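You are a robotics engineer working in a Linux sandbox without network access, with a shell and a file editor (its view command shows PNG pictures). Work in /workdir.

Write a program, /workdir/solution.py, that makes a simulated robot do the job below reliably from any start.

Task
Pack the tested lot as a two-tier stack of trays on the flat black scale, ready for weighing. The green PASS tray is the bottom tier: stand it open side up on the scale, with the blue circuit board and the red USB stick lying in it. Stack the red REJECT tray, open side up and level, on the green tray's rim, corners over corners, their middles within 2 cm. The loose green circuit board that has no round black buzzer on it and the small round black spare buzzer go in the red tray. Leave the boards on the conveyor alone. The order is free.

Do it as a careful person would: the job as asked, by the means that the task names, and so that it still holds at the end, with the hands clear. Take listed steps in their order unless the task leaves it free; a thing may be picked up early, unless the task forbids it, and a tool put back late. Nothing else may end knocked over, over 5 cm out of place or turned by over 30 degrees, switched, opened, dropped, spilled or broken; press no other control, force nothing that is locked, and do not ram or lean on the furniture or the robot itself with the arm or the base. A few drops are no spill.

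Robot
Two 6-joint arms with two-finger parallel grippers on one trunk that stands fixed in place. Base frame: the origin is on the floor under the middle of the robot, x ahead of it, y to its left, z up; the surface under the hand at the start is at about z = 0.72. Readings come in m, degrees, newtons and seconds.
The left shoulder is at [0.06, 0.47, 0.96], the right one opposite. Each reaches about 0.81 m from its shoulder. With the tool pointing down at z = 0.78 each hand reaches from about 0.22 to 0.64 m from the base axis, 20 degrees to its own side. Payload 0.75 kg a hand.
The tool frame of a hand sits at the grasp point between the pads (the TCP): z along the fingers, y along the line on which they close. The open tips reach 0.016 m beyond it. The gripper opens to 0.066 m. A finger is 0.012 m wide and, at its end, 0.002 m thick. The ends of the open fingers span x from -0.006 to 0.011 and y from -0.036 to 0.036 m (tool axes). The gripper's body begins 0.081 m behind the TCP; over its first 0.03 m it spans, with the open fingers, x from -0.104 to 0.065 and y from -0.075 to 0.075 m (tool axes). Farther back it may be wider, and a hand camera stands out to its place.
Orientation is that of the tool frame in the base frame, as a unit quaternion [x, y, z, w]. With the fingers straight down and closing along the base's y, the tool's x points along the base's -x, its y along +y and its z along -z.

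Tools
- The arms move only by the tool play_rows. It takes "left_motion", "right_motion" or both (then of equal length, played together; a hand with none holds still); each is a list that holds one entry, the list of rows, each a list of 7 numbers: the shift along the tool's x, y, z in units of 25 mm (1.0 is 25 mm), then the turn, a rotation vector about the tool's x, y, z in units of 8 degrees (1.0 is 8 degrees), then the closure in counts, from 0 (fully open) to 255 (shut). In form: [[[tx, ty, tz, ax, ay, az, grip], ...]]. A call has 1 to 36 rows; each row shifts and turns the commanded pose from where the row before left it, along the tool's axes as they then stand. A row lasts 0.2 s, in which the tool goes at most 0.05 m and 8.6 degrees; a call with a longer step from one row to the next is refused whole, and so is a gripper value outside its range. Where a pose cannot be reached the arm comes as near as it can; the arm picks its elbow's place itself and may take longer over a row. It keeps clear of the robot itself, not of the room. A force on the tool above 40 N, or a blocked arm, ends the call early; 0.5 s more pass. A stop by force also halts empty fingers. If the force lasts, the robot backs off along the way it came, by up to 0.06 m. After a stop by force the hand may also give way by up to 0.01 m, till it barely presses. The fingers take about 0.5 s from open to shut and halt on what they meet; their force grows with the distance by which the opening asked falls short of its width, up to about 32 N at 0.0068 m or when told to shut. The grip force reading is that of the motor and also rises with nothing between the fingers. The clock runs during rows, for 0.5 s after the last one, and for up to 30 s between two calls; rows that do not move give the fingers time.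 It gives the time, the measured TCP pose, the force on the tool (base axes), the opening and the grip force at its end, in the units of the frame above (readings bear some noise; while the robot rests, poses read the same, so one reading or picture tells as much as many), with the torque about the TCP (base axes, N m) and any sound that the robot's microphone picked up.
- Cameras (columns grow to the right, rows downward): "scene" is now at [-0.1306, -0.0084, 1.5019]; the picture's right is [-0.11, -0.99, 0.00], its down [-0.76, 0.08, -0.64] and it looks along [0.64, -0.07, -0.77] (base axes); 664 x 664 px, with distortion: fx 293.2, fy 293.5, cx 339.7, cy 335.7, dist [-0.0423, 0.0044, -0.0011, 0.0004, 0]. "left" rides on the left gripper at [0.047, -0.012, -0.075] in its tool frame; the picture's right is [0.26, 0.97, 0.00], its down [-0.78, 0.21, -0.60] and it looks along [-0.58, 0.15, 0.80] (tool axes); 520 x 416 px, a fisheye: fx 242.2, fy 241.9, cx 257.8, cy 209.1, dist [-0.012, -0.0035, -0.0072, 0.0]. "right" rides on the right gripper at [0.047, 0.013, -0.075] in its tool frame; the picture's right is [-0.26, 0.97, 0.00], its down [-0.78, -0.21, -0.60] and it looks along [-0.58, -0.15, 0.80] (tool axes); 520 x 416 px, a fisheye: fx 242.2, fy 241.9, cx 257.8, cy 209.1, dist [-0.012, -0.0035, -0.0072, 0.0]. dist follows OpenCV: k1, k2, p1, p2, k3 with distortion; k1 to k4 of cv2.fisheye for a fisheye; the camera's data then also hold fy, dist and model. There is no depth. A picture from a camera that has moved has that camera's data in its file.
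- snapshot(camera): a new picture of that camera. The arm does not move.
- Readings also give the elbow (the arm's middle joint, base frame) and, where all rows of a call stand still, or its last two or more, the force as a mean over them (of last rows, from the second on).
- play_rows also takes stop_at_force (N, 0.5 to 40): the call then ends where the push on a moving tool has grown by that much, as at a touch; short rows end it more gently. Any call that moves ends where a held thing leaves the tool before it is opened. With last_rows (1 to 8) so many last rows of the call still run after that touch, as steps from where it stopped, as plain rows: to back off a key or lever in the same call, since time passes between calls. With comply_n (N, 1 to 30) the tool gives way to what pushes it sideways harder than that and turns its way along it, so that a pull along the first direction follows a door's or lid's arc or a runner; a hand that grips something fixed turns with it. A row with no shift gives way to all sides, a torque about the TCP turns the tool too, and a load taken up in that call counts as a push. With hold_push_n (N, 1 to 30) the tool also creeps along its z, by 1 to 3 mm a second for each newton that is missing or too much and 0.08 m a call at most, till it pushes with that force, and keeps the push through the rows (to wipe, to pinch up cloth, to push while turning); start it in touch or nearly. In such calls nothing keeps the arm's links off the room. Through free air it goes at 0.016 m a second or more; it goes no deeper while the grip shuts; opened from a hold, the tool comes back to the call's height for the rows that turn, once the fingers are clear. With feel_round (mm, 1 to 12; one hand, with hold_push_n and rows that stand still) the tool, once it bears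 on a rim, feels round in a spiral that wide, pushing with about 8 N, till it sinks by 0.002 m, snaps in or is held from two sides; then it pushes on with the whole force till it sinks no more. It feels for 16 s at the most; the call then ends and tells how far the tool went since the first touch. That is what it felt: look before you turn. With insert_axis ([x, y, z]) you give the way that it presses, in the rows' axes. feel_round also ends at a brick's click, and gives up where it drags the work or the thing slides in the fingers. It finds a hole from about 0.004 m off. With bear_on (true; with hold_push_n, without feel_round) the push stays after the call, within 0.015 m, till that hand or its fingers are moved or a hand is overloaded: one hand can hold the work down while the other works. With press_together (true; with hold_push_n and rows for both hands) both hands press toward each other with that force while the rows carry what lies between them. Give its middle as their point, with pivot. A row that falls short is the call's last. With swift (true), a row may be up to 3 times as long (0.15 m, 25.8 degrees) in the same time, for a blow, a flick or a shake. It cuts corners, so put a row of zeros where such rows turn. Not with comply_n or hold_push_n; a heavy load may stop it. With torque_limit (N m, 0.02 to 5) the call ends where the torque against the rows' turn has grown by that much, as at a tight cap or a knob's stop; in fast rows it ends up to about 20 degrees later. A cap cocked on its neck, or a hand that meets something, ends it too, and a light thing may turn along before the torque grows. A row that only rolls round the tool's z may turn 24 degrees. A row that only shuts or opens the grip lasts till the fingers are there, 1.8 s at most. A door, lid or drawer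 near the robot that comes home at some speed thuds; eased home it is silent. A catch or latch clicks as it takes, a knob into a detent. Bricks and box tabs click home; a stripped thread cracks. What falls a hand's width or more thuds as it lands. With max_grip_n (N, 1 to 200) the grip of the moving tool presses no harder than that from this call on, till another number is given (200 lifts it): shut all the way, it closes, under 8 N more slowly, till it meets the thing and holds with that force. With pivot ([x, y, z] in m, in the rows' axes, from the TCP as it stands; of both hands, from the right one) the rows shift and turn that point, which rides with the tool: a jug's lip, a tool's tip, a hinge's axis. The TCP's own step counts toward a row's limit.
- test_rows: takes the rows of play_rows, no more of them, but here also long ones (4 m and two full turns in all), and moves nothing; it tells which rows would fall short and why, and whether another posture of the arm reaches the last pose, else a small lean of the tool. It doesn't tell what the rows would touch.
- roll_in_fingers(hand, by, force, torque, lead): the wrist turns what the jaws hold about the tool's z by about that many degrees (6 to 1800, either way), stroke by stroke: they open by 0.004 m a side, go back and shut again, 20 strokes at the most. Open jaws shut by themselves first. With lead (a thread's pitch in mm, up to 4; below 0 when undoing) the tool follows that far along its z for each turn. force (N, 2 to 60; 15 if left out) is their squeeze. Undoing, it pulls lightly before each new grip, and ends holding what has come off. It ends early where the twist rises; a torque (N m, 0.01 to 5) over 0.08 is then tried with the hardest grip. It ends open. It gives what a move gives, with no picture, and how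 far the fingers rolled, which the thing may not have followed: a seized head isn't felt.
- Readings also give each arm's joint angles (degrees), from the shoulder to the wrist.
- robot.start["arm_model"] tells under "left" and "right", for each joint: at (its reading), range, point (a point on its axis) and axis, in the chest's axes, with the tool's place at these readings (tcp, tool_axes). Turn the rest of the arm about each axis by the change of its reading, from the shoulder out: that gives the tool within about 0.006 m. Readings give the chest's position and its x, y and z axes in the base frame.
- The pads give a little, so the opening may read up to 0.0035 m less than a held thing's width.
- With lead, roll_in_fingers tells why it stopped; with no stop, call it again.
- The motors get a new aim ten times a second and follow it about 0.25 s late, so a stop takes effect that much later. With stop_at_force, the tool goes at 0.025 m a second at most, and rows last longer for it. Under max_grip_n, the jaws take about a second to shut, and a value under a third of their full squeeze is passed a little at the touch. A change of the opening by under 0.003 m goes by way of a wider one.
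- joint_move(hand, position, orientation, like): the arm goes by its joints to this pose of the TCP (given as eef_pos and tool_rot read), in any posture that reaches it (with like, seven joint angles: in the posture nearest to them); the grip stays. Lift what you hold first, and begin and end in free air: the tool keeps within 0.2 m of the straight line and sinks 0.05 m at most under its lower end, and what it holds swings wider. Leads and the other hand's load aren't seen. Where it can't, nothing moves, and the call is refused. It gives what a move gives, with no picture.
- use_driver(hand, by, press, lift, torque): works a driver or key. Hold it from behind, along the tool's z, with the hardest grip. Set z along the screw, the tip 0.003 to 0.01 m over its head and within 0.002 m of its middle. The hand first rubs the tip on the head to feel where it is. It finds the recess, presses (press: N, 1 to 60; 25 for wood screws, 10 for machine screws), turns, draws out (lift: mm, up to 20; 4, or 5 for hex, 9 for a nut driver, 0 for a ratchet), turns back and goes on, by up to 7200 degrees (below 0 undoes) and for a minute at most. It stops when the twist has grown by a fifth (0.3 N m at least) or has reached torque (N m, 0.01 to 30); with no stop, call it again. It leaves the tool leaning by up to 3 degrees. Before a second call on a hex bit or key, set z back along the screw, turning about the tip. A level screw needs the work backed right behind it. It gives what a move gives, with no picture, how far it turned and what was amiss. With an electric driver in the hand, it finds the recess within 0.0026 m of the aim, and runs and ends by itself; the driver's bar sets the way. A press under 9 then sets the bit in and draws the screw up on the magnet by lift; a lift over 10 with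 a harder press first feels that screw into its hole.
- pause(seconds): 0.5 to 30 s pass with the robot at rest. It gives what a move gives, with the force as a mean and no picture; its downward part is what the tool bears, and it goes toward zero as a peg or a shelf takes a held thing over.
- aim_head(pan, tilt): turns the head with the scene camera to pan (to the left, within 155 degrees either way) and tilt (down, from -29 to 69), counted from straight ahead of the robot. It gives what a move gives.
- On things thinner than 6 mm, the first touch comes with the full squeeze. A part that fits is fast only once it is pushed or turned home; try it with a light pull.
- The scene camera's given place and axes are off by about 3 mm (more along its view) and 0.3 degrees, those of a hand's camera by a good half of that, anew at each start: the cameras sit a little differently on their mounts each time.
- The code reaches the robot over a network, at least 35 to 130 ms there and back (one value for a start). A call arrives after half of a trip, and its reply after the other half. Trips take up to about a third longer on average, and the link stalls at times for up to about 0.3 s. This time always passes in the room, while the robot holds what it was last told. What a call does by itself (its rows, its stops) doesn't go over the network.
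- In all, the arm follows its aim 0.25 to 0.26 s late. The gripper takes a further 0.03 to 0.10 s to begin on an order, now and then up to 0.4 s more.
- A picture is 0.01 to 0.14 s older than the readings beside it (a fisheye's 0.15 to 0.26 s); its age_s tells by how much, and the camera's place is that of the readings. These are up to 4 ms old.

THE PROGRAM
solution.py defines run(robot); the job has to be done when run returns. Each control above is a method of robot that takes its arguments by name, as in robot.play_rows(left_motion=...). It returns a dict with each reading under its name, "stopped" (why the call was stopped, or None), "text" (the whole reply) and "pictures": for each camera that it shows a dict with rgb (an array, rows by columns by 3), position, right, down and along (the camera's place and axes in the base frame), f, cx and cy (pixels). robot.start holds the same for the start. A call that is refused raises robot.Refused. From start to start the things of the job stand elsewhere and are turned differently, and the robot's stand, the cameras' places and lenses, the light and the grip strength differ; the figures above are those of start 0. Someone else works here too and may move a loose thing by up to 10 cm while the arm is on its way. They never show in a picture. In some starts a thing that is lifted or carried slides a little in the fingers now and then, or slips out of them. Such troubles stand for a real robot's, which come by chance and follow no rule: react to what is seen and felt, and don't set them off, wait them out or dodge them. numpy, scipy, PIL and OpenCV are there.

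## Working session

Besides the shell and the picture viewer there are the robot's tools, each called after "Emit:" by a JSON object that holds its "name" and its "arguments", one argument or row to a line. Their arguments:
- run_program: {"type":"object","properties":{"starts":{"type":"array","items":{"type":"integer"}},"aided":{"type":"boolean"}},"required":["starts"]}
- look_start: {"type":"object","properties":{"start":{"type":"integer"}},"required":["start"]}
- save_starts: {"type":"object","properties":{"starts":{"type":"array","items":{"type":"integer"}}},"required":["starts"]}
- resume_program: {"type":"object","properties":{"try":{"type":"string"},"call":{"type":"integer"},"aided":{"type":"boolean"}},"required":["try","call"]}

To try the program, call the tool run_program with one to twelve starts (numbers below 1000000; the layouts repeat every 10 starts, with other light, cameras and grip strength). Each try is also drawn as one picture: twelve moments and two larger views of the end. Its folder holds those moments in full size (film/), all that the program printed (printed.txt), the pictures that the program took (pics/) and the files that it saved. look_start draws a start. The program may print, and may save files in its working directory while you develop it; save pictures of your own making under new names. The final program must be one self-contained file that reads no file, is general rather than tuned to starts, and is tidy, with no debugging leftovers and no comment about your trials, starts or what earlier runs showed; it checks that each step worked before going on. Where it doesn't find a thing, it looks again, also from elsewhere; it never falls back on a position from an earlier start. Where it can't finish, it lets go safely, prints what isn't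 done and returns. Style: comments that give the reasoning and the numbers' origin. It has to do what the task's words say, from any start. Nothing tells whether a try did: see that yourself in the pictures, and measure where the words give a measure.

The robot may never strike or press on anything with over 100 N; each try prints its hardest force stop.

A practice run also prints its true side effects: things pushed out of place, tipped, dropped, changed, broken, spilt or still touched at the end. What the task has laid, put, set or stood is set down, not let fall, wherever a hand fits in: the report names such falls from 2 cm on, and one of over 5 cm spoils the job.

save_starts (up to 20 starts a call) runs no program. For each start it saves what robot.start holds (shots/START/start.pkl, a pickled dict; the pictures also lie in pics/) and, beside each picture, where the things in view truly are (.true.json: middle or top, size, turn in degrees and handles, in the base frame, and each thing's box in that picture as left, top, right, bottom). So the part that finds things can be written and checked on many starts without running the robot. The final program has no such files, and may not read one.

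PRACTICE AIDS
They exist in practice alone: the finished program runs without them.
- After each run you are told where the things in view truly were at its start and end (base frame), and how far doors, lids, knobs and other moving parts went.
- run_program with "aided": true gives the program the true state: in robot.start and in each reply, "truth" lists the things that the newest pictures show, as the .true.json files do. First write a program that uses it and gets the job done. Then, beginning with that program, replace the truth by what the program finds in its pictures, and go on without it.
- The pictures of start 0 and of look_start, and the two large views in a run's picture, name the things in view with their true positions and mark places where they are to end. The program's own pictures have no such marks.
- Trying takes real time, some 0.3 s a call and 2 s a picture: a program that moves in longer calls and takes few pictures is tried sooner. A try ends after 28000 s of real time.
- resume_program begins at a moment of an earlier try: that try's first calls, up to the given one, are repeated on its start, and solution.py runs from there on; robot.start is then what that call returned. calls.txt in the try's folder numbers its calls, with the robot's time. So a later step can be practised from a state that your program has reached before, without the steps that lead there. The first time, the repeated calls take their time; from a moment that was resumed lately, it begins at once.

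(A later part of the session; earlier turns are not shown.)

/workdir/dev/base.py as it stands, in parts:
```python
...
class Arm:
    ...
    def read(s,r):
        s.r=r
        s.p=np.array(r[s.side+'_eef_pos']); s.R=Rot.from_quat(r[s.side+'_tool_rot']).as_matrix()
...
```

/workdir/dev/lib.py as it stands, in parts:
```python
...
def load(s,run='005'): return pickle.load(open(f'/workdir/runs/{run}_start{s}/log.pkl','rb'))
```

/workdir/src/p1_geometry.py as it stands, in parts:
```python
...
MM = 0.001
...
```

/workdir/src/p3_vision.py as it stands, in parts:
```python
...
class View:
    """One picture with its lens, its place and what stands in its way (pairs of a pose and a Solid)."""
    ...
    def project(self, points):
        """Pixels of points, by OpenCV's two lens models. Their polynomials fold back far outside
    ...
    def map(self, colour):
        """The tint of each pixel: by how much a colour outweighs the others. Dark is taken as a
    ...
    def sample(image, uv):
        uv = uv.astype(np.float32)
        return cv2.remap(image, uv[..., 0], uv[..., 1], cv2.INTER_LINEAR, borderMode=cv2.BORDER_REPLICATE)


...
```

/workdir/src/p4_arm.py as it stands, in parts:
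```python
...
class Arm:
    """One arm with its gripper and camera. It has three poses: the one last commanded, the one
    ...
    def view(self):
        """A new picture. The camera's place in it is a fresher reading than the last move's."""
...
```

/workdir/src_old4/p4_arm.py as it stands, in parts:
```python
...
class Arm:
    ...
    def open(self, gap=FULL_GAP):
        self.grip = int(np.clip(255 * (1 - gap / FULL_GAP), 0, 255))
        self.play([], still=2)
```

```bash
cd /workdir && cat src/p3_vision.py; cat dev/h.py dev/buz.py dev/t2.py dev/t3.py dev/ed.py
```

```text
# ---------------------------------------------------------------- pictures

# Tints (see View.map) from which on a colour may be, and surely is, what the pixel shows. The
# upper one is about half of what the palest thing of that colour has; grey has 0, give or take
# its grain. Dark is counted from the surroundings, since the light is uneven.
SURELY = {"red": (12, 40), "green": (6, 22), "blue": (8, 30), "dark": (-15, 65)}
COARSE_TURNS = np.arange(0, 180, 15) * DEG
FINE_TURNS = np.array([0, -5, 5, -10, 10, -15, 15]) * DEG
# How far a fit may stray from its guess in x, y, z and about these axes. The scene camera is right
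# to 0.3 degrees (given), so there a thing stays level at its height; a hand's camera is off by
# 2 to 6 degrees (given), and a dropped thing may lean any way.
SCENE_SIGMA = np.array([10 * MM, 10 * MM, 0.1 * MM, 0.1 * DEG, 0.1 * DEG, 5 * DEG])
HAND_SIGMA = np.array([10 * MM, 10 * MM, 6 * MM, 3 * DEG, 3 * DEG, 5 * DEG])
LOOSE_SIGMA = np.array([10 * MM, 10 * MM, 12 * MM, 10 * DEG, 10 * DEG, 8 * DEG])


def finger_solids(gap, margin):
    """The fingers in the tool frame, each a wedge on a block; corners in mm, as their camera shows them."""
    wedge = [(-7, 0, 18), (8, 0, 18), (-7, 3, 18), (8, 3, 18), (21, 5, -39), (21, 23, -39),
             (-28, 7, -58), (-28, 28, -58)]
    block = box((-22, 6, -85), (27, 30, -40))
    return [Solid((np.array(part) * MM + (0, gap / 2, 0)) * (1, side, 1), margin)
            for part in (wedge, block) for side in (-1, 1)]


def white_balance(picture):
    """Gains that make the grey of the bench read 160, so that tints mean the same in every camera and light."""
    pixels = picture["rgb"].reshape(-1, 3).astype(float)
    level = pixels.mean(1)
    grey = (level > 70) & (level < 235) & (np.ptp(pixels, axis=1) < 0.2 * level)
    return 160 / np.median(pixels[grey], axis=0) if grey.sum() > 1000 else np.ones(3)


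class View:
    """One picture with its lens, its place and what stands in its way (pairs of a pose and a Solid)."""

    def __init__(self, picture, gain=None, place=None):
        self.lens = picture
        axes = np.column_stack([picture[k] for k in ("right", "down", "along")])
        self.place = pose(picture["position"], orthonormal(axes)) if place is None else place
        self.blockers = []
        self.rgb = picture["rgb"].astype(np.float32)
        if gain is not None:
            self.rgb *= np.float32(gain)
        self.maps = {}

    def within(self, T):
        """The same view, with places counted in the frame T."""
        view, back = copy.copy(self), inv(T)
        view.place, view.blockers = back @ self.place, [(back @ place, solid) for place, solid in self.blockers]
        return view

    def project(self, points):
        """Pixels of points, by OpenCV's two lens models. Their polynomials fold back far outside
        the picture, so the angle from the axis is capped just beyond the picture's corners."""
        x, y, z = np.moveaxis(apply(inv(self.place), points), -1, 0)
        lens, k = self.lens, self.lens["dist"]
        r = np.hypot(x, y) + 1e-12
        angle = np.arctan2(r, z)
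        if lens["model"] == "fisheye":
            a2 = np.minimum(angle, 1.3) ** 2
            s = angle * (1 + a2 * (k[0] + a2 * (k[1] + a2 * (k[2] + a2 * k[3])))) / r
            u, v = x * s, y * s
        else:
            s = np.tan(np.minimum(angle, 1.1)) / r
            a, b = x * s, y * s
            r2 = a * a + b * b
            s = 1 + r2 * (k[0] + r2 * (k[1] + r2 * k[4]))
            u = a * s + 2 * k[2] * a * b + k[3] * (r2 + 2 * a * a)
            v = b * s + k[2] * (r2 + 2 * b * b) + 2 * k[3] * a * b
        return np.stack([lens["f"] * u + lens["cx"], lens["fy"] * v + lens["cy"]], -1)

    def shows(self, points):
        """Which points lie in the picture, outside a fisheye's dark corners, and are not hidden."""
        uv = self.project(points)
        h, w = self.rgb.shape[:2]
        ok = (uv > 3).all(-1) & (uv < (w - 4, h - 4)).all(-1)
        if self.lens["model"] == "fisheye":
            ok &= np.linalg.norm(uv - (self.lens["cx"], self.lens["cy"]), axis=-1) < 0.48 * w
        for place, solid in self.blockers:
            back = inv(place)
            ok[ok] = ~solid.hides(apply(back, self.place[:3, 3]), apply(back, points[ok]))
        return ok

    def map(self, colour):
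        """The tint of each pixel: by how much a colour outweighs the others. Dark is taken as a
        logarithm, so that it steps alike in light and in shade, and any colour counts against it."""
        if colour not in self.maps:
            r, g, b = np.moveaxis(self.rgb, -1, 0)
            if colour == "red":
                tint = r - np.maximum(g, b)
            elif colour == "green":
                tint = np.minimum(g - r, 1.3 * (g - b))
            elif colour == "blue":
                tint = b - (r + g) / 2
            else:
                tint = -50 * np.log(self.rgb.max(-1) + 0.7 * np.ptp(self.rgb, axis=-1) + 10)
            self.maps[colour] = tint
        return self.maps[colour]

    def likeness(self, colour, points, seen):
        """How surely, from 0 to 1, a grid of points shows a colour."""
        (low, high), uv = SURELY[colour], self.project(points)
        tint, weight = self.sample(self.map(colour), uv), 1
        if colour == "dark" and seen.any():
            # The lighter third of what is in view is the ground; the red tray's shaded floor is not black.
            tint -= np.percentile(tint[seen], 35)
            weight = np.clip((60 - self.sample(self.map("red"), uv)) / 35, 0, 1)
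        return np.clip((tint - low) / (high - low), 0, 1) * weight

    @staticmethod
    def sample(image, uv):
        uv = uv.astype(np.float32)
        return cv2.remap(image, uv[..., 0], uv[..., 1], cv2.INTER_LINEAR, borderMode=cv2.BORDER_REPLICATE)


def search(view, thing, middle, span, base, cell, yaws):
    """The three likeliest places (score, pose) of a thing that stands level at the height base.

    The picture is laid flat on the thing's plane, where its size is known, and matched with its
    stencil: a place scores by the colour inside, less the colour in the ring and its unevenness."""
    z, eye = base + thing.outline_z.mean(), view.place[:3, 3]
    yaws = yaws[:1] if isinstance(thing, Buzzer) else yaws
    # The ring has to lie beyond the blur, which is about two pixels.
    ring = max(thing.ring, 2.2 * np.linalg.norm(np.r_[middle, z] - eye) / view.lens["f"])
    stencils = [thing.stencil(yaw, eye - np.r_[middle, base], cell, ring) for yaw in yaws]
    n = len(stencils[0][0]) // 2
    xs, ys = (m + cell * np.arange(-k - n, k + n + 1) for m, k in zip(middle, np.ceil(span / cell)))
    grid = np.stack(np.meshgrid(xs, ys, [z], indexing="ij"), -1)[:, :, 0]
    valid = np.float32(view.shows(grid))
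    image = view.likeness(thing.colour, grid, valid > 0) * valid
    shape = [fft.next_fast_len(k, True) for k in valid.shape]
    spectra = fft.rfft2(np.stack([valid, image, image ** 2]), shape)

    def means(mask, layers):
        product = spectra[:layers] * fft.rfft2(mask / mask.sum(), shape).conj()
        return fft.irfft2(product, shape)[:, :len(xs) - 2 * n, :len(ys) - 2 * n]

    scores = []
    for inside, outside in stencils:
        (shown, colour), (free, around, square) = means(inside, 2), means(outside, 3)
        around, square = around / np.maximum(free, 0.05), square / np.maximum(free, 0.05)
        spread = np.sqrt(np.maximum(square - around ** 2, 0))
        # Up to 40 % of the inside may be hidden, as by the fingers, at no loss.
        contrast = colour / np.maximum(shown, 0.6) - around - thing.fussy * spread
        scores.append(contrast * np.minimum(free / thing.bare, 1))
    best, centres, places = np.max(scores, axis=0), grid[n:-n, n:-n, :2], []
    for _ in range(3):
        at = np.unravel_index(best.argmax(), best.shape)
        places.append((best[at], flat(*centres[at], base, yaws[np.argmax([s[at] for s in scores])])))
        best[np.linalg.norm(centres - centres[at], axis=-1) < thing.size[0]] = -1
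    return places


def search_near(view, thing, T, span, yaws=FINE_TURNS):
    """The likeliest place (score, pose) within span of T, in the plane of T."""
    score, step = search(view.within(T), thing, np.zeros(2), np.full(2, span), 0, thing.cell, yaws)[0]
    return score, T @ step


def find_edges(view, thing, T, reach):
    """Search across the visible outline, up to reach pixels, for where the thing's colour ends.
    Gives the outline's points, the ways across it, the pixels found and their weights."""
    eye = apply(inv(T), view.place[:3, 3])
    points, normals = thing.outline(eye)
    seen = view.shows(apply(T, points))
    for part in thing.parts:
        seen &= ~part.hides(eye, points)
    points, normals = points[seen], normals[seen]
    if len(points) < 4:
        return None
    tangents = np.cross((0, 0, 1), normals)
    uv, ahead, out = (view.project(apply(T, points + d * MM)) for d in (0, tangents, normals))
    along = (ahead - uv) / np.linalg.norm(ahead - uv, axis=1, keepdims=True)
    across = along[:, ::-1] * (1, -1)
    across *= np.sign(((out - uv) * across).sum(1, keepdims=True))

    # Profiles in half pixels, averaged over four pixels along the edge against the grain.
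    steps = np.arange(-reach - 3, reach + 3.1, 0.5)
    lines = uv[:, None] + across[:, None] * steps[:, None]
    profile = np.mean([view.sample(view.map(thing.colour), lines + along[:, None] * s)
                       for s in (-1.5, -0.5, 0.5, 1.5)], axis=0)
    # The slope of a Gaussian one pixel wide, scaled to tell the height of a step.
    taps = np.arange(-6, 7)
    kernel = -taps * np.exp(-taps ** 2 / 8.0)
    fall = cv2.filter2D(profile, -1, np.float32(kernel / kernel[:6].sum())[None])[:, 5:-5]
    steps = steps[5:-5]

    # The steepest fall wins, a near one before a far one; a parabola places it between the samples.
    peak = (fall[:, 1:-1] >= fall[:, :-2]) & (fall[:, 1:-1] >= fall[:, 2:])
    best = 1 + np.argmax(peak * fall[:, 1:-1] * (1 - 0.5 * (steps[1:-1] / reach) ** 2), axis=1)
    rows = np.arange(len(points))
    a, b, c = fall[rows, best - 1], fall[rows, best], fall[rows, best + 1]
    offset = steps[best] + 0.25 * np.clip((a - c) / np.minimum(a - 2 * b + c, -1e-6), -1, 1)
    # A fall of 4 is no more than grain; from 12 on it counts in full.
    weight = np.clip((b - 4) / 8, 0, 1) * peak[rows, best - 1]
    return points, across, uv + across * offset[:, None], weight


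class Fit:
    """A pose with its standard deviations, and how many of the outline's visible points lie on edges."""

    def __init__(self, T=None, good=(), spread=None):
        self.pose, self.spread, self.score = T, spread, 0.0
        self.shown, self.count = len(good), int(np.sum(good))
        self.share = self.count / max(self.shown, 1)


def fit_outline(view, thing, guess, sigma):
    """The pose near guess at which the thing's outline lies on the edges of its colour.

    Gauss-Newton with robust weights. The search for edges narrows from the thing's slack to 2.5
    pixels, the width of a blurred edge; a point within half of that lies on its edge."""
    T, prior = guess, np.diag(1 / np.square(sigma))
    pixels = thing.slack * view.lens["f"] / np.linalg.norm(guess[:3, 3] - view.place[:3, 3])
    for reach in np.geomspace(max(pixels, 2.5), 2.5, 5):
        edges = find_edges(view, thing, T, reach)
        if edges is None:
            return Fit()
        points, across, found, weight = edges

        def misfit(U):
            return ((view.project(apply(U, points)) - found) * across).sum(1)

        for scale in np.geomspace(reach / 2, max(reach / 6, 0.5), 4):
            r = misfit(T)
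            J = np.column_stack([(misfit(plus(T, d)) - r) / 1e-5 for d in np.eye(6) * 1e-5])
            w = weight / (1 + (r / scale) ** 2) ** 2 / (2 * scale) ** 2
            H = J.T @ (J * w[:, None]) + prior
            T = plus(T, -np.linalg.solve(H, J.T @ (w * r) + prior @ minus(T, guess)))
    return Fit(T, (np.abs(misfit(T)) < 1.2) & (weight > 0.3), np.sqrt(np.diag(np.linalg.inv(H))))


def propped(view, thing, T):
    """Poses that look much like the level pose T, of a thing that leans with one side on another.
    The tilts are those of a tray or board that rests on the scale's edge or on a rim."""
    sight = view.place[:3, 3] - T[:3, 3]
    for tilt, axis in itertools.product(np.array([12, -12, 28, -28]) * DEG, np.eye(3)[:2]):
        U = T @ pose(R=turn(*axis * tilt))
        yield pose(sight / sight[2] * (T[2, 3] - apply(U, thing.corners)[:, 2].min())) @ U


def find(view, thing, middle, span, base, sigma):
    """Fits of the thing within span of middle, the likeliest first.

    Its last pose and the peaks of a coarse search are each refined; a peak also crosswise, since a
    partly hidden thing matches either way. A fit at the last pose counts half as much again."""
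    known = [] if thing.pose is None else [thing.pose if thing.aslant else levelled(thing.pose, base)]
    peaks = search(view, thing, np.array(middle), np.array(span), base, 2 * thing.cell, COARSE_TURNS)
    guesses = known + [T @ flat(0, 0, 0, yaw) for score, T in peaks if score > 0.03 for yaw in (0, np.pi / 2)]
    if thing.aslant:
        sigma, guesses = LOOSE_SIGMA, guesses[:3] + [U for T in guesses[1:3] for U in propped(view, thing, T)]
    fits = []
    for guess in guesses:
        score, near = search_near(view, thing, guess, 10 * thing.cell)
        fit = max((fit_outline(view, thing, T, sigma) for T in (near, guess)), key=lambda fit: fit.count * fit.share)
        if thing.aslant and fit.share > thing.least:
            score = search_near(view, thing, fit.pose, 0, [0])[0]
        fit.score = score * thing.trust(fit)
        if fit.score > thing.faint and fit.share > thing.least:
            fits.append(fit)
    return sorted(fits, key=lambda fit: -fit.score * (1 + 0.5 * any(apart(fit.pose, K) < 25 * MM for K in known)))


# ======== dev harness ========
import pickle, traceback, time
np.set_printoptions(precision=1, suppress=True, linewidth=200)
_N={'scale':'kitchen scale','green tray':'pass tray','red tray':'reject tray','blue board':'circuit board','green board':'circuit board without a buzzer','USB stick':'usb stick','buzzer':'spare buzzer'}
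_TR={}; _F=[None,None,None]; _CALL=[0]; _SNAP=[0]; _CASES=[]; _LAST=[None]; _J=[]; _LOADED=set()
def _w(*a):
    print('[%d]'%_CALL[0],*a,file=_F[0]); _F[0].flush()
def _tp(n):
    t=_TR.get(_N[n])
    if t is None: return None
    return flat(t['centre'][0],t['centre'][1],t['foot_top_z'][0],(t['yaw']+(90 if t['size'][1]>t['size'][0] else 0))*DEG)
def _e(T,T0):
    if T is None or T0 is None: return None
    return np.r_[(T[:3,3]-T0[:3,3])*1000,wrap(yaw_of(T)-yaw_of(T0),np.pi)/DEG,tilt_of(T)/DEG]
def _md(d): return np.r_[d[:3]*1000,d[3:]/DEG]
class _Rob:
    def __init__(s,r): s.r=r; s.start=r.start; s.Refused=r.Refused; s.upd(r.start)
    def upd(s,r):
        for t in r.get('truth',[]) or []:
            if 'size' in t and 'centre' in t and t['name'] in _N.values() and t['centre'][0]<0.72:
                o=_TR.get(t['name']); _TR[t['name']]=t
                if o is not None and _F[0] is not None and np.linalg.norm(np.subtract(o['centre'],t['centre']))>0.0025 and t['name'] not in _LOADED:
                    _w('TRUE MOVE',t['name'],np.subtract(t['centre'],o['centre'])*1000,'tilt',t.get('tilt'))
    def __getattr__(s,k):
        f=getattr(s.r,k)
        def g(**a):
            try: r=f(**a)
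            except s.Refused as e: _w('REFUSED',k,e); raise
            _CALL[0]+=1
            if _J and _J[0].load: _LOADED.update(_N[x.name] for x in _J[0].bench.things if _J[0].load.thing in (x,x.holder))
            if k=='snapshot':
                s.upd(r)
                if not _J[0].load and a['camera']=='scene': _LOADED.clear()
                _SNAP[0]+=1; r['pictures'][a['camera']]['n']=_SNAP[0]
            else: _LAST[0]=r
            if r.get('stopped'): _w('STOPPED',r['stopped'])
            if 'heard' in r.get('text','') or 'sound' in r.get('text',''): _w('SOUND',[l for l in r['text'].split('\n') if 'heard' in l or 'sound' in l])
            return r
        return g
def _wrap(cls,name,after,before=None):
    f=getattr(cls,name)
    def g(self,*a,**k):
        if before: before(self,name,*a)
        r=f(self,*a,**k); after(self,r,*a); return r
    setattr(cls,name,g)
def _case(b,kind,v,t,*a):
    _CASES.append(dict(kind=kind,call=_CALL[0],n=v.lens.get('n'),lens={k:x for k,x in v.lens.items() if k!='rgb'},place=v.place.copy(),
      blockers=[(T,s.corners,s.normals,s.offsets) for T,s in v.blockers],thing=t.name,args=a,
      state=[(x.holder and x.holder.name,x.seat) for x in b.things],astray=[x.astray for x in b.things],truth={x.name:_tp(x.name) for x in b.things},tilt={x.name:_TR.get(_N[x.name],{}).get('tilt') for x in b.things}))
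def _rel(a,b):
    A,B=_tp(a),_tp(b)
    if A is None or B is None: return None
    return '%s tilt %s'%(_e(inv(B)@A,np.eye(4))[:4],_TR[_N[a]].get('tilt'))
def _se(t):
    if t.pose is None: return ' None'
    return (_e(t.pose,_tp(t.name))[:4] if _tp(t.name) is not None else t.pose[:3,3]*1000).round().astype(int)
_wrap(Bench,'survey',lambda j,r,v:_w('survey',j.rear[:2,3]*1000,*['%s%s%s'%(t.name,'*' if t.holder else '',_se(t)) for t in j.things if t.holder is None or isinstance(t,Tray)]))
_wrap(Bench,'see',lambda j,r,arm,t,*a:_w('see',arm.side,t.name,r,'ASTRAY'*t.astray+'OVER'*int(getattr(t,'overturned',0)),'%.2f %.2f'%(_F[2].score,_F[2].share) if _F[2] else None,_F[2] and _F[2].spread[3:5]/DEG,'err',_e(t.pose,_tp(t.name)),*(['shift',arm.shift*1000,Rotation.from_matrix(arm.twist).as_rotvec()/DEG] if isinstance(t,Tray) else [])))
_mp=make_plan
def make_plan(b,arms,t,*a):
    p=_mp(b,arms,t,*a)
    if p is None: return p
    _w('PLAN',t.name,p.arm.side,'lean %.0f'%(np.arcsin(-p.grip[2,0])/DEG),p.grip[:3,3]*1000,'spot',p.spot[:2,3]*1000); return p
_wrap(Job,'pick',lambda j,p,t:_w('picked',t.name,'gap %.1f'%(p.arm.gap*1000)))
_wrap(Job,'lay',lambda j,p,t:_w('LAID',t.name,t.holder and t.holder.name,'seat',_e(t.seat,np.eye(4)) if t.holder else '','true',_rel(t.name,j.bench.homes[t].name)))
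_wrap(Job,'stack',lambda j,p:_w('STACKED',_e(j.bench.red.seat,np.eye(4)),'true',_rel('red tray','green tray')))
_wrap(Bench,'stands',lambda b,r,v:_w('stands',r,np.array(getattr(b,'dbg',[0]))*1000),lambda b,k,v:_case(b,k,v,b.red))
_wrap(Job,'seek',lambda j,p,t:_w('SOUGHT',t.name,t.holder and t.holder.name,_e(t.pose,_tp(t.name)),'true tilt',_TR.get(_N[t.name],{}).get('tilt'),'z',_TR.get(_N[t.name],{}).get('foot_top_z')))
_MV=[]
_wrap(Arm,'move',lambda a,r,g,*x:_MV.append((a.hand[2,3]-g[2,3])*1000))
_wrap(Arm,'touch_down',lambda a,h,g,*r:_w('touch',a.side,'over %.1f'%(h*1000),'hand-goal',_md(minus(a.hand,g)),'deficits',np.array(_MV)),lambda *a:_MV.clear())
_wrap(Bench,'spot',lambda j,f,*a:0,_case)
_wrap(Bench,'sight',lambda j,f,*a:_F.__setitem__(2,f))
_fo=fit_outline
def fit_outline(view,thing,guess,sigma):
    f=_fo(view,thing,guess,sigma); _F[1]=f; return f
_wrap(Bench,'refit',lambda j,T,v,t,g,*a:_w('  refit',t.name,'%.2f'%_F[1].share,_F[1].count,None if _F[1].pose is None else _md(minus(_F[1].pose,g)),'err',_e(T,_tp(t.name))),_case)
_wrap(Job,'offset',lambda j,off,*a:_w('   stack off',_md(off),'true',_e(_tp('red tray'),None if _tp('green tray') is None else raised(_tp('green tray'),.035)),_TR.get('reject tray',{}).get('tilt')))
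_wrap(Job,'__init__',lambda j,r,*a:_J.__setitem__(slice(None),[j]))
_ti=Trouble.__init__
def _tinit(s,*a): _ti(s,*a); _w('TROUBLE',*a)
Trouble.__init__=_tinit
_run=run
def run(robot):
    _F[:]=[open('log.txt','w'),None,None]; _TR.clear(); _CALL[0]=_SNAP[0]=0; _CASES.clear(); t0=time.process_time()
    try: _run(_Rob(robot))
    except Exception:
        _w(traceback.format_exc()); print('CRASH',traceback.format_exc()[-300:])
    _w('END cpu %.0f'%(time.process_time()-t0),'t',_LAST[0]['t'],*['| %s %s'%(t.name,_rel(t.name,h.name)) for t,h in _J[0].bench.homes.items()])
    pickle.dump(dict(cases=_CASES,gains=dict(scene=_J[0].gain,**{a.side:a.gain for a in _J[0].arms})),open('cases.pkl','wb'))

# ======== buzzer test ========
_rf=Bench.refit
def _rf2(b,v,t,g,*a,**k):
    T=_rf(b,v,t,g,*a,**k)
    if _ST and t is b.buzzer:
        arm=_ST[0].arm; s,U=search_near(b.masked(v,t),t,g,10*MM)
        if T is not None:
            off,sight=(T-g)[:3,3],(T-v.place)[:3,3]; dz=off[2]; off=off-sight*off[2]/sight[2]
            _w('STRADDLE',off@arm.hand[:3,:2]*1000,'dz %.1f'%(dz*1000),'search %.2f'%s,(U-g)[:3,3]@arm.hand[:3,:2]*1000,'share %.2f/%d'%(_F[1].share,_F[1].shown))
        else: _w('STRADDLE None')
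    return T
Bench.refit=_rf2; _ST=[]
_sd=Job.straddle
def _sd2(j,p):
    _ST[:]=[p]; _w('BEGIN')
    try: _sd(j,p)
    finally: _ST.clear()
Job.straddle=_sd2
def _work(j):
    j.robot.aim_head(pan=0,tilt=55)
    for a in j.arms: a.resync()
    for i in range(4):
        try:
            j.survey(); t=j.bench.buzzer
            if t.pose is None: j.seek(t)
            p=j.pick(t); j.failed+= [p,p]
            p.arm.move(raised(p.arm.hand,30*MM)); _w('held gap %.1f'%(p.arm.gap*1000))
            p.arm.touch_down(t.pose@p.grip,12*MM); j.release(p.arm)
        except Trouble: j.recover()
Job.work=_work
from lib import *
import re
fs={}
for f in sorted(glob.glob('/workdir/runs/*/pics/000_right.png')): fs[int(re.search(r'start(\d+)',f).group(1))]=f
def grad(im):
    g=np.log(cv2.GaussianBlur(np.float32(im),(0,0),1.0)+10); return cv2.Sobel(g,-1,1,0)/8,cv2.Sobel(g,-1,0,1)/8
res={}
for side,tips in (('right',[(180,177),(333,139)]),('left',[(182,139),(336,177)])):
    M=cv2.imread(f'/workdir/v/m_{side}.png')[...,0]; mx,my=grad(M); out=[]
    for s,f in list(fs.items())+[(-1,'/workdir/runs/046_start41111/pics/000_right.png')]:
        gx,gy=grad(cv2.imread(f.replace('right',side)).max(2)); r=[]
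        for (u,v) in tips:
            sl=np.s_[v-8:v+30,u-25:u+25]; big=np.s_[v-20:v+42,u-37:u+37]
            m=np.hypot(mx,my)[sl]; w=(m>0.5*m.max())/np.maximum(m,1e-6)
            c=cv2.matchTemplate(np.clip(gx[big],-.15,.15),np.float32(mx[sl]*w),cv2.TM_CCORR)+cv2.matchTemplate(np.clip(gy[big],-.15,.15),np.float32(my[sl]*w),cv2.TM_CCORR)
            y,x=np.unravel_index(c.argmax(),c.shape); r+=[x-12,y-12]
        out.append(r)
        if s in (41111,41888,4100,4211,4322,4433,4544,4655,4766,4877,4988,5099) and side=='right': print(s,r)
    out=np.array(out); ok=np.abs(out[:,1]-out[:,3])<4; o=out[ok]; m=(o[:,:2]+o[:,2:])/2
    print(side,ok.sum(),'sd px',m.std(0),'pct v',np.percentile(m[:,1],[0,2,10,50,90,98,100]))
from lib import *
from scipy.optimize import minimize
s=pickle.load(open('/workdir/shots/1/start.pkl','rb')); V=[]
for side in ('left','right'):
    class R: start=s
    a=Arm(R,side); v=View(a.lens,place=a.mount)
    M=cv2.GaussianBlur(np.float32(cv2.imread(f'/workdir/v/m_{side}.png')[...,0]),(0,0),1.2); V.append((v,M))
def poly(p): return np.array([(p[0],p[1],0),(p[2],p[3],16),(p[2],p[4],16),(p[5],p[4],16),(p[6],p[7],0)])
def score(p):
    S=0
    for v,M in V:
        for sg in (-1,1):
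            c=v.project((poly(p)*MM+(0,.033,0))*(1,sg,1))
            for i in (0,2,3):
                uv=np.linspace(c[i],c[i+1],12)[2:-2]; t=c[i+1]-c[i]; n=t[::-1]*(1,-1)/np.linalg.norm(t)
                S+=np.abs(v.sample(M,(uv+n)[None])-v.sample(M,(uv-n)[None])).mean()
    return -S
p=np.array([13,6,8.5,2,0,-2.5,-6,0.])
r=minimize(lambda x:score(x)+0.5*((x-p)**2).sum(),p,method='Powell'); p=r.x; print(poly(p),r.fun)
out=[]
for (v,M),side in zip(V,('left','right')):
    im=cv2.resize(cv2.imread(f'/workdir/v/m_{side}.png')[110:240,130:390],None,fx=3.6,fy=3.6,interpolation=cv2.INTER_CUBIC)
    for sg in (-1,1):
        c=v.project((poly(p)*MM+(0,.033,0))*(1,sg,1)); cv2.polylines(im,[np.int32(np.round((c-(130,110)+.5)*3.6-.5))],False,(0,0,255),1)
    out.append(im)
cv2.imwrite('/workdir/v/a.png',np.hstack(out))
def sub(f,a,b,n=1):
    f='/workdir/'+f; s=open(f).read(); assert s.count(a)>=1,(f,a); open(f,'w').write(s.replace(a,b) if n==0 else s.replace(a,b,n))
def between(f,a,b,new):
    f='/workdir/'+f; s=open(f).read(); i=s.index(a); j=s.index(b,i) if b else len(s); open(f,'w').write(s[:i]+new+s[j:])
```

```bash
cd /workdir/dev && cat proof.py && python3 proof.py 046
```

```text
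# last look into the green tray before it is covered, and the last look into the red one
import sys,glob,json,cv2,numpy as np,os
from lib import View,white_balance
rows=[]
for d in sorted(glob.glob('/workdir/runs/%s_*'%sys.argv[1])):
    fs=[f for f in sorted(glob.glob(d+'/pics/*.png')) if 'scene' not in f and not os.path.basename(f).startswith('000')]
    def cam(f):
        j=json.load(open(f[:-4]+'.json')); return j.get('camera',j)
    last=fs[-1]; pick=None
    for f in fs:
        im=cv2.imread(f).astype(int); b,g,r=np.moveaxis(im,-1,0)
        green=((g-r>15)&(g-b>10)).astype(np.uint8); green=cv2.morphologyEx(green,cv2.MORPH_OPEN,np.ones((3,3),np.uint8))
        n,lab,st,_=cv2.connectedComponentsWithStats(green)
        if n<2: continue
        k=1+st[1:,4].argmax()
        if st[k,4]<5000: continue
        hull=cv2.fillConvexPoly(np.zeros(green.shape,np.uint8),cv2.convexHull(np.argwhere(lab==k)[:,::-1].astype(np.int32)),1)>0
        blue=((b-(r+g)/2>18)&hull).sum(); red=((r-np.maximum(g,b)>25)&hull).sum()
        if blue>500 and red<2500: pick=(f,st[k])
    out=[]
    for f in (pick[0] if pick else fs[0],last):
        im=cv2.imread(f); im=im[0:330,70:450]; im=cv2.resize(im,None,fx=.85,fy=.85,interpolation=cv2.INTER_AREA)
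        cv2.putText(im,d.split('start')[1]+' '+os.path.basename(f)[:-4],(4,14),0,.5,(0,255,255),1); out.append(im)
    rows.append(np.hstack(out))
while len(rows)%2: rows.append(rows[0]*0)
cv2.imwrite('/workdir/v/a.png',np.vstack([np.hstack(rows[i:i+2]) for i in range(0,len(rows),2)]))
```

View /workdir/v/a.png

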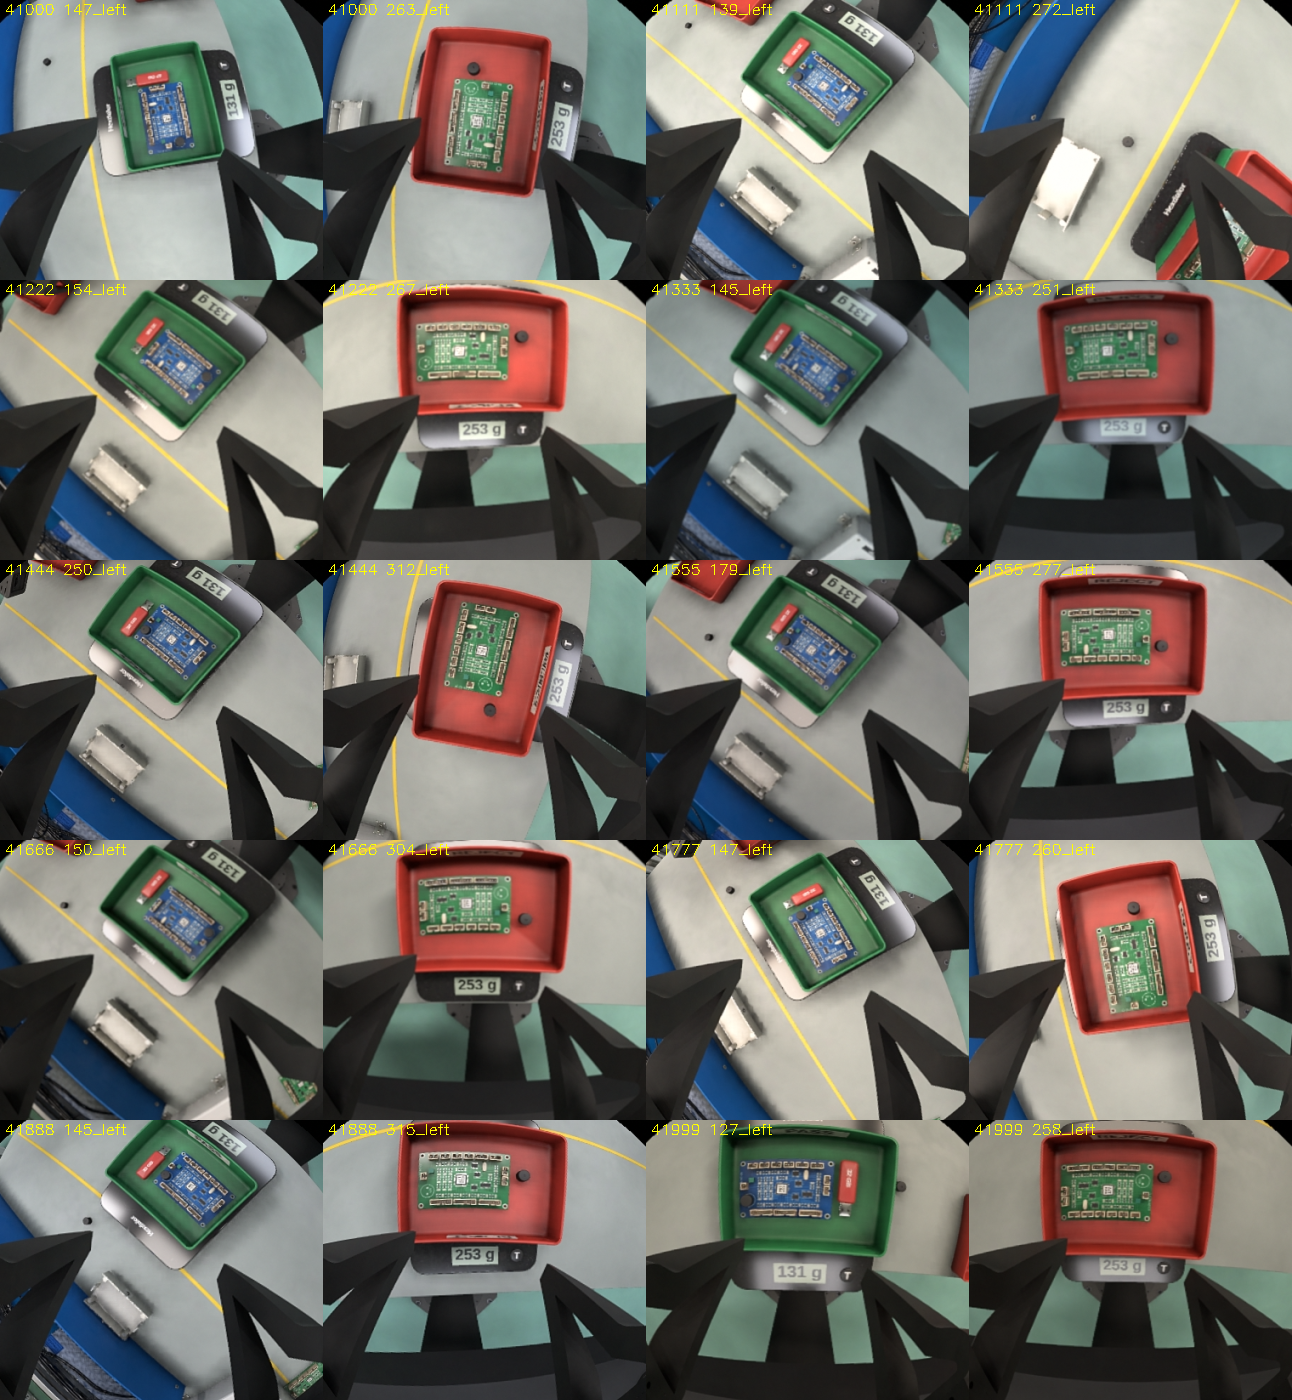

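```bash
cd /workdir && cp -r src src_old11 && cat dev/lib.py && ls runs/046_start41111/pics | head -8 && cat runs/046_start41111/pics/000_right.json && ls shots | wc -l
```

```text
import glob,pickle,json,os,sys
for f in sorted(glob.glob('/workdir/src/p*.py')): exec(compile(open(f).read(),f,'exec'))
np.set_printoptions(precision=1,suppress=True,linewidth=190)
def readT(r,side): return pose(r[side+'_eef_pos'],Rotation.from_quat(r[side+'_tool_rot']).as_matrix())
def true_pose(t):
    yaw=t['yaw']+(90 if t['size'][1]>t['size'][0] else 0)
    return flat(t['centre'][0],t['centre'][1],t['foot_top_z'][0],yaw*DEG)
def truths(i):
    d={}
    for c in ['scene','left','right']:
        for t in json.load(open(f'/workdir/shots/{i}/pics/000_{c}.true.json'))['things']:
            if 'size' in t and 'centre' in t: d[t['name']]=t
    return d
def mmdeg(d): return np.r_[d[:3]*1000,d[3:]/DEG]
def draw(view,fits,fx=2):
    im=cv2.resize(view.lens['rgb'][...,::-1].copy(),None,fx=fx,fy=fx,interpolation=cv2.INTER_CUBIC)
    for f in fits:
        if f.pose is None: continue
        p,found,good,r=getattr(f,'debug',([],[],[],0))
        for a,b,g in zip(view.project(apply(f.pose,p)),found,good):
            cv2.circle(im,tuple(np.round((a+.5)*fx-.5).astype(int)),1,(0,255,255) if g else (255,0,255),-1)
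    return im
def ray(view,uv):
    from scipy.optimize import least_squares
    f=lambda a: view.project(apply(view.place,[[a[0],a[1],1.0]]))[0]-uv
    a=least_squares(f,[0,0.]).x; d=view.place[:3,:3]@np.r_[a,1]; return view.place[:3,3],d/np.linalg.norm(d)
def hit(view,uv,axis,val):
    o,d=ray(view,np.array(uv,float)); return o+d*(val-o[axis])/d[axis]
def load(s,run='005'): return pickle.load(open(f'/workdir/runs/{run}_start{s}/log.pkl','rb'))
000_left.json
000_left.png
000_right.json
000_right.png
000_scene.json
000_scene.png
007_scene.json
007_scene.png
{"position": [0.2398, -0.0355, 0.9812], "right": [0.2528, 0.9674, -0.0136], "down": [0.7819, -0.1961, 0.5919], "along": [0.5699, -0.1603, -0.8059], "f": 242.2, "cx": 257.8, "cy": 209.1, "fy": 241.9, "dist": [-0.012, -0.0035, -0.0072, 0.0], "model": "fisheye", "age_s": 0.155}24
```

```bash
cd /workdir/dev && cat > t4.py <<'E'
from lib import *
import re
def camera_offset(view, gap):
    corners = np.array([(12.8, 5.7, 0), (8.6, 1.9, 16), (8.6, -0.3, 16), (-1.3, -0.3, 16), (-5.4, 0.5, 0)]) * MM
    sides = np.array([np.linspace(corners[i], corners[i + 1], 12)[2:-2] for i in (0, 2, 3)]) + (0, gap / 2, 0)
    sides = np.vstack([sides, (sides * (1, -1, 1))[:, ::-1]])
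    uv = view.project(sides)
    along = uv[:, -1:] - uv[:, :1]
    inward = along[..., ::-1] * (1, -1) / np.linalg.norm(along, axis=-1, keepdims=True)
    steps = np.arange(-6, 6.1, 0.25) * MM
    offsets = np.array(list(itertools.product(steps, steps, [0])))
    uv = view.project(sides - offsets[:, None, None])
    inside, outside = (view.sample(view.map("dark"), (uv + inward * s).reshape(len(offsets), -1, 2)) for s in (SG*1.5, -SG*1.5))
    scores = np.clip(inside - outside, -CL, CL).mean(1)
    return offsets[scores.argmax()], scores.max(), scores, offsets
SG=1; CL=30
if __name__=='__main__':
  for SG in (1,-1):
    print('SG',SG)
    for d in sorted(glob.glob('/workdir/shots/*'))[:(24 if SG==1 else 4)]:
        s=pickle.load(open(d+'/start.pkl','rb')); out=[]
        for side in ('left','right'):
            class R: start=s
            a=Arm(R,side); v=View(a.lens,a.gain,place=a.mount)
            o,sc,S,O=camera_offset(v,a.gap)
            far=S[np.linalg.norm(O-o,axis=1)>2*MM].max()
            out+=[o[:2]*1000,'%.0f/%.0f'%(sc,far),a.bias@a.read[:3,:3]*1000,'|']
        print(d.split('/')[-1],*out)
E
python3 t4.py
```

```text
SG 1
0 [-2.   0.5] 24/17 [ 0.3 -0.6 -0.2] | [1.5 2.3] 30/18 [ 1.5  1.3 -1. ] |
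1 [-0.8  0.2] 22/19 [ 0.3 -0.3 -0.2] | [ 0.2 -0.8] 26/16 [ 0.9  0.6 -1. ] |
10 [0. 1.] 24/17 [-0.2 -0.1 -0. ] | [-0.8  1.5] 30/18 [ 0.7 -1.8 -1. ] |
11 [-0.2  0.8] 28/16 [ 0.3  0.3 -0.2] | [ 0.  -0.8] 26/17 [-1.5  0.1 -1. ] |
12 [-1.   0.8] 30/16 [ 0.6 -0.1 -0. ] | [1.2 1.8] 30/19 [-0.1  1.5 -1. ] |
13 [0.8 1.8] 30/22 [-0.  -0.1  0.1] | [-0.8  0.8] 29/19 [ 1.2 -0.6 -1. ] |
14 [0.2 0.5] 29/20 [ 0.1  0.1 -0.3] | [-1.2  0. ] 29/19 [-1.1  0.6 -0.9] |
15 [1.5 1.2] 30/18 [-0.   0.3 -0.2] | [-0.8 -2.3] 30/19 [-0.8 -0.7 -1.1] |
16 [ 0.5 -0.8] 28/17 [ 0.  -0.6 -0.2] | [-0.2 -1.2] 30/20 [ 1.3  0.  -0.8] |
160 [-1.   0.2] 30/17 [ 0.4 -0.1 -0.1] | [1.5 0.5] 25/15 [-0.6  0.9 -0.9] |
164 [-0.2  1. ] 30/18 [-0.3  0.3  0.2] | [-0.5 -0.5] 28/21 [-1.  -1.  -1.4] |
169 [ 0.8 -0.2] 28/19 [ 0.3 -0.4  0.1] | [ 0.5 -0.5] 30/20 [ 1.4  1.2 -1. ] |
17 [0.  2.5] 30/17 [ 0.2 -0.4 -0.1] | [-0.8 -0.2] 29/21 [ 0.5  1.2 -0.7] |
179 [0.2 1. ] 26/19 [ 0.3 -0.4  0.1] | [2.  0.8] 30/22 [ 0.8  1.7 -1.2] |
18 [0. 1.] 23/15 [-0.3  0.3  0.2] | [ 1.2 -2. ] 27/21 [-0.4 -1.6 -1. ] |
19 [-1.8  1.5] 30/17 [ 0.2 -0.1  0.1] | [ 0.8 -1. ] 30/17 [ 1.4  0.3 -1. ] |
2 [0.5 0.5] 29/23 [0.5 0.1 0.1] | [0.  1.5] 29/19 [-0.1  1.5 -0.9] |
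3 [-1.2  2. ] 27/16 [-0.4  0.  -0.2] | [0.  0.5] 30/22 [ 0.4 -1.9 -1.2] |
4 [-0.5  1.5] 30/19 [ 0.2 -0.1  0.2] | [-2.5 -0.2] 28/17 [ 1.8  0.  -1.2] |
5 [-2.  0.] 27/15 [-0.2  0.2  0. ] | [-0.5 -0.8] 30/19 [-0.7 -1.1 -1.1] |
6 [-0.5  2.8] 28/16 [ 0.2 -0.4  0.1] | [-1.2 -0.2] 27/18 [ 2.2 -0.2 -1.2] |
7 [-0.5  1.2] 24/17 [-0.2 -0.1 -0.1] | [-2.5 -0.2] 30/17 [ 0.2 -1.5 -1.1] |
8 [-1.8  1.2] 30/19 [ 0.3 -0.2 -0.1] | [1.  1.5] 28/16 [-1.  0. -1.] |
9 [-0.8  1.8] 25/19 [ 0.2 -0.5 -0.2] | [-2.   0.5] 26/17 [ 1.1  0.9 -1.1] |
SG -1
0 [-5.  -2.8] 5/1 [ 0.3 -0.6 -0.2] | [-1.   4.8] 2/2 [ 1.5  1.3 -1. ] |
1 [-0.5 -5.2] 5/5 [ 0.3 -0.3 -0.2] | [-2.3 -5.2] 2/1 [ 0.9  0.6 -1. ] |
10 [ 3.3 -5. ] 2/1 [-0.2 -0.1 -0. ] | [-3.3  5. ] 2/2 [ 0.7 -1.8 -1. ] |
11 [-6.  -3.5] 7/3 [ 0.3  0.3 -0.2] | [-3.8  4.5] 4/3 [-1.5  0.1 -1. ] |
```

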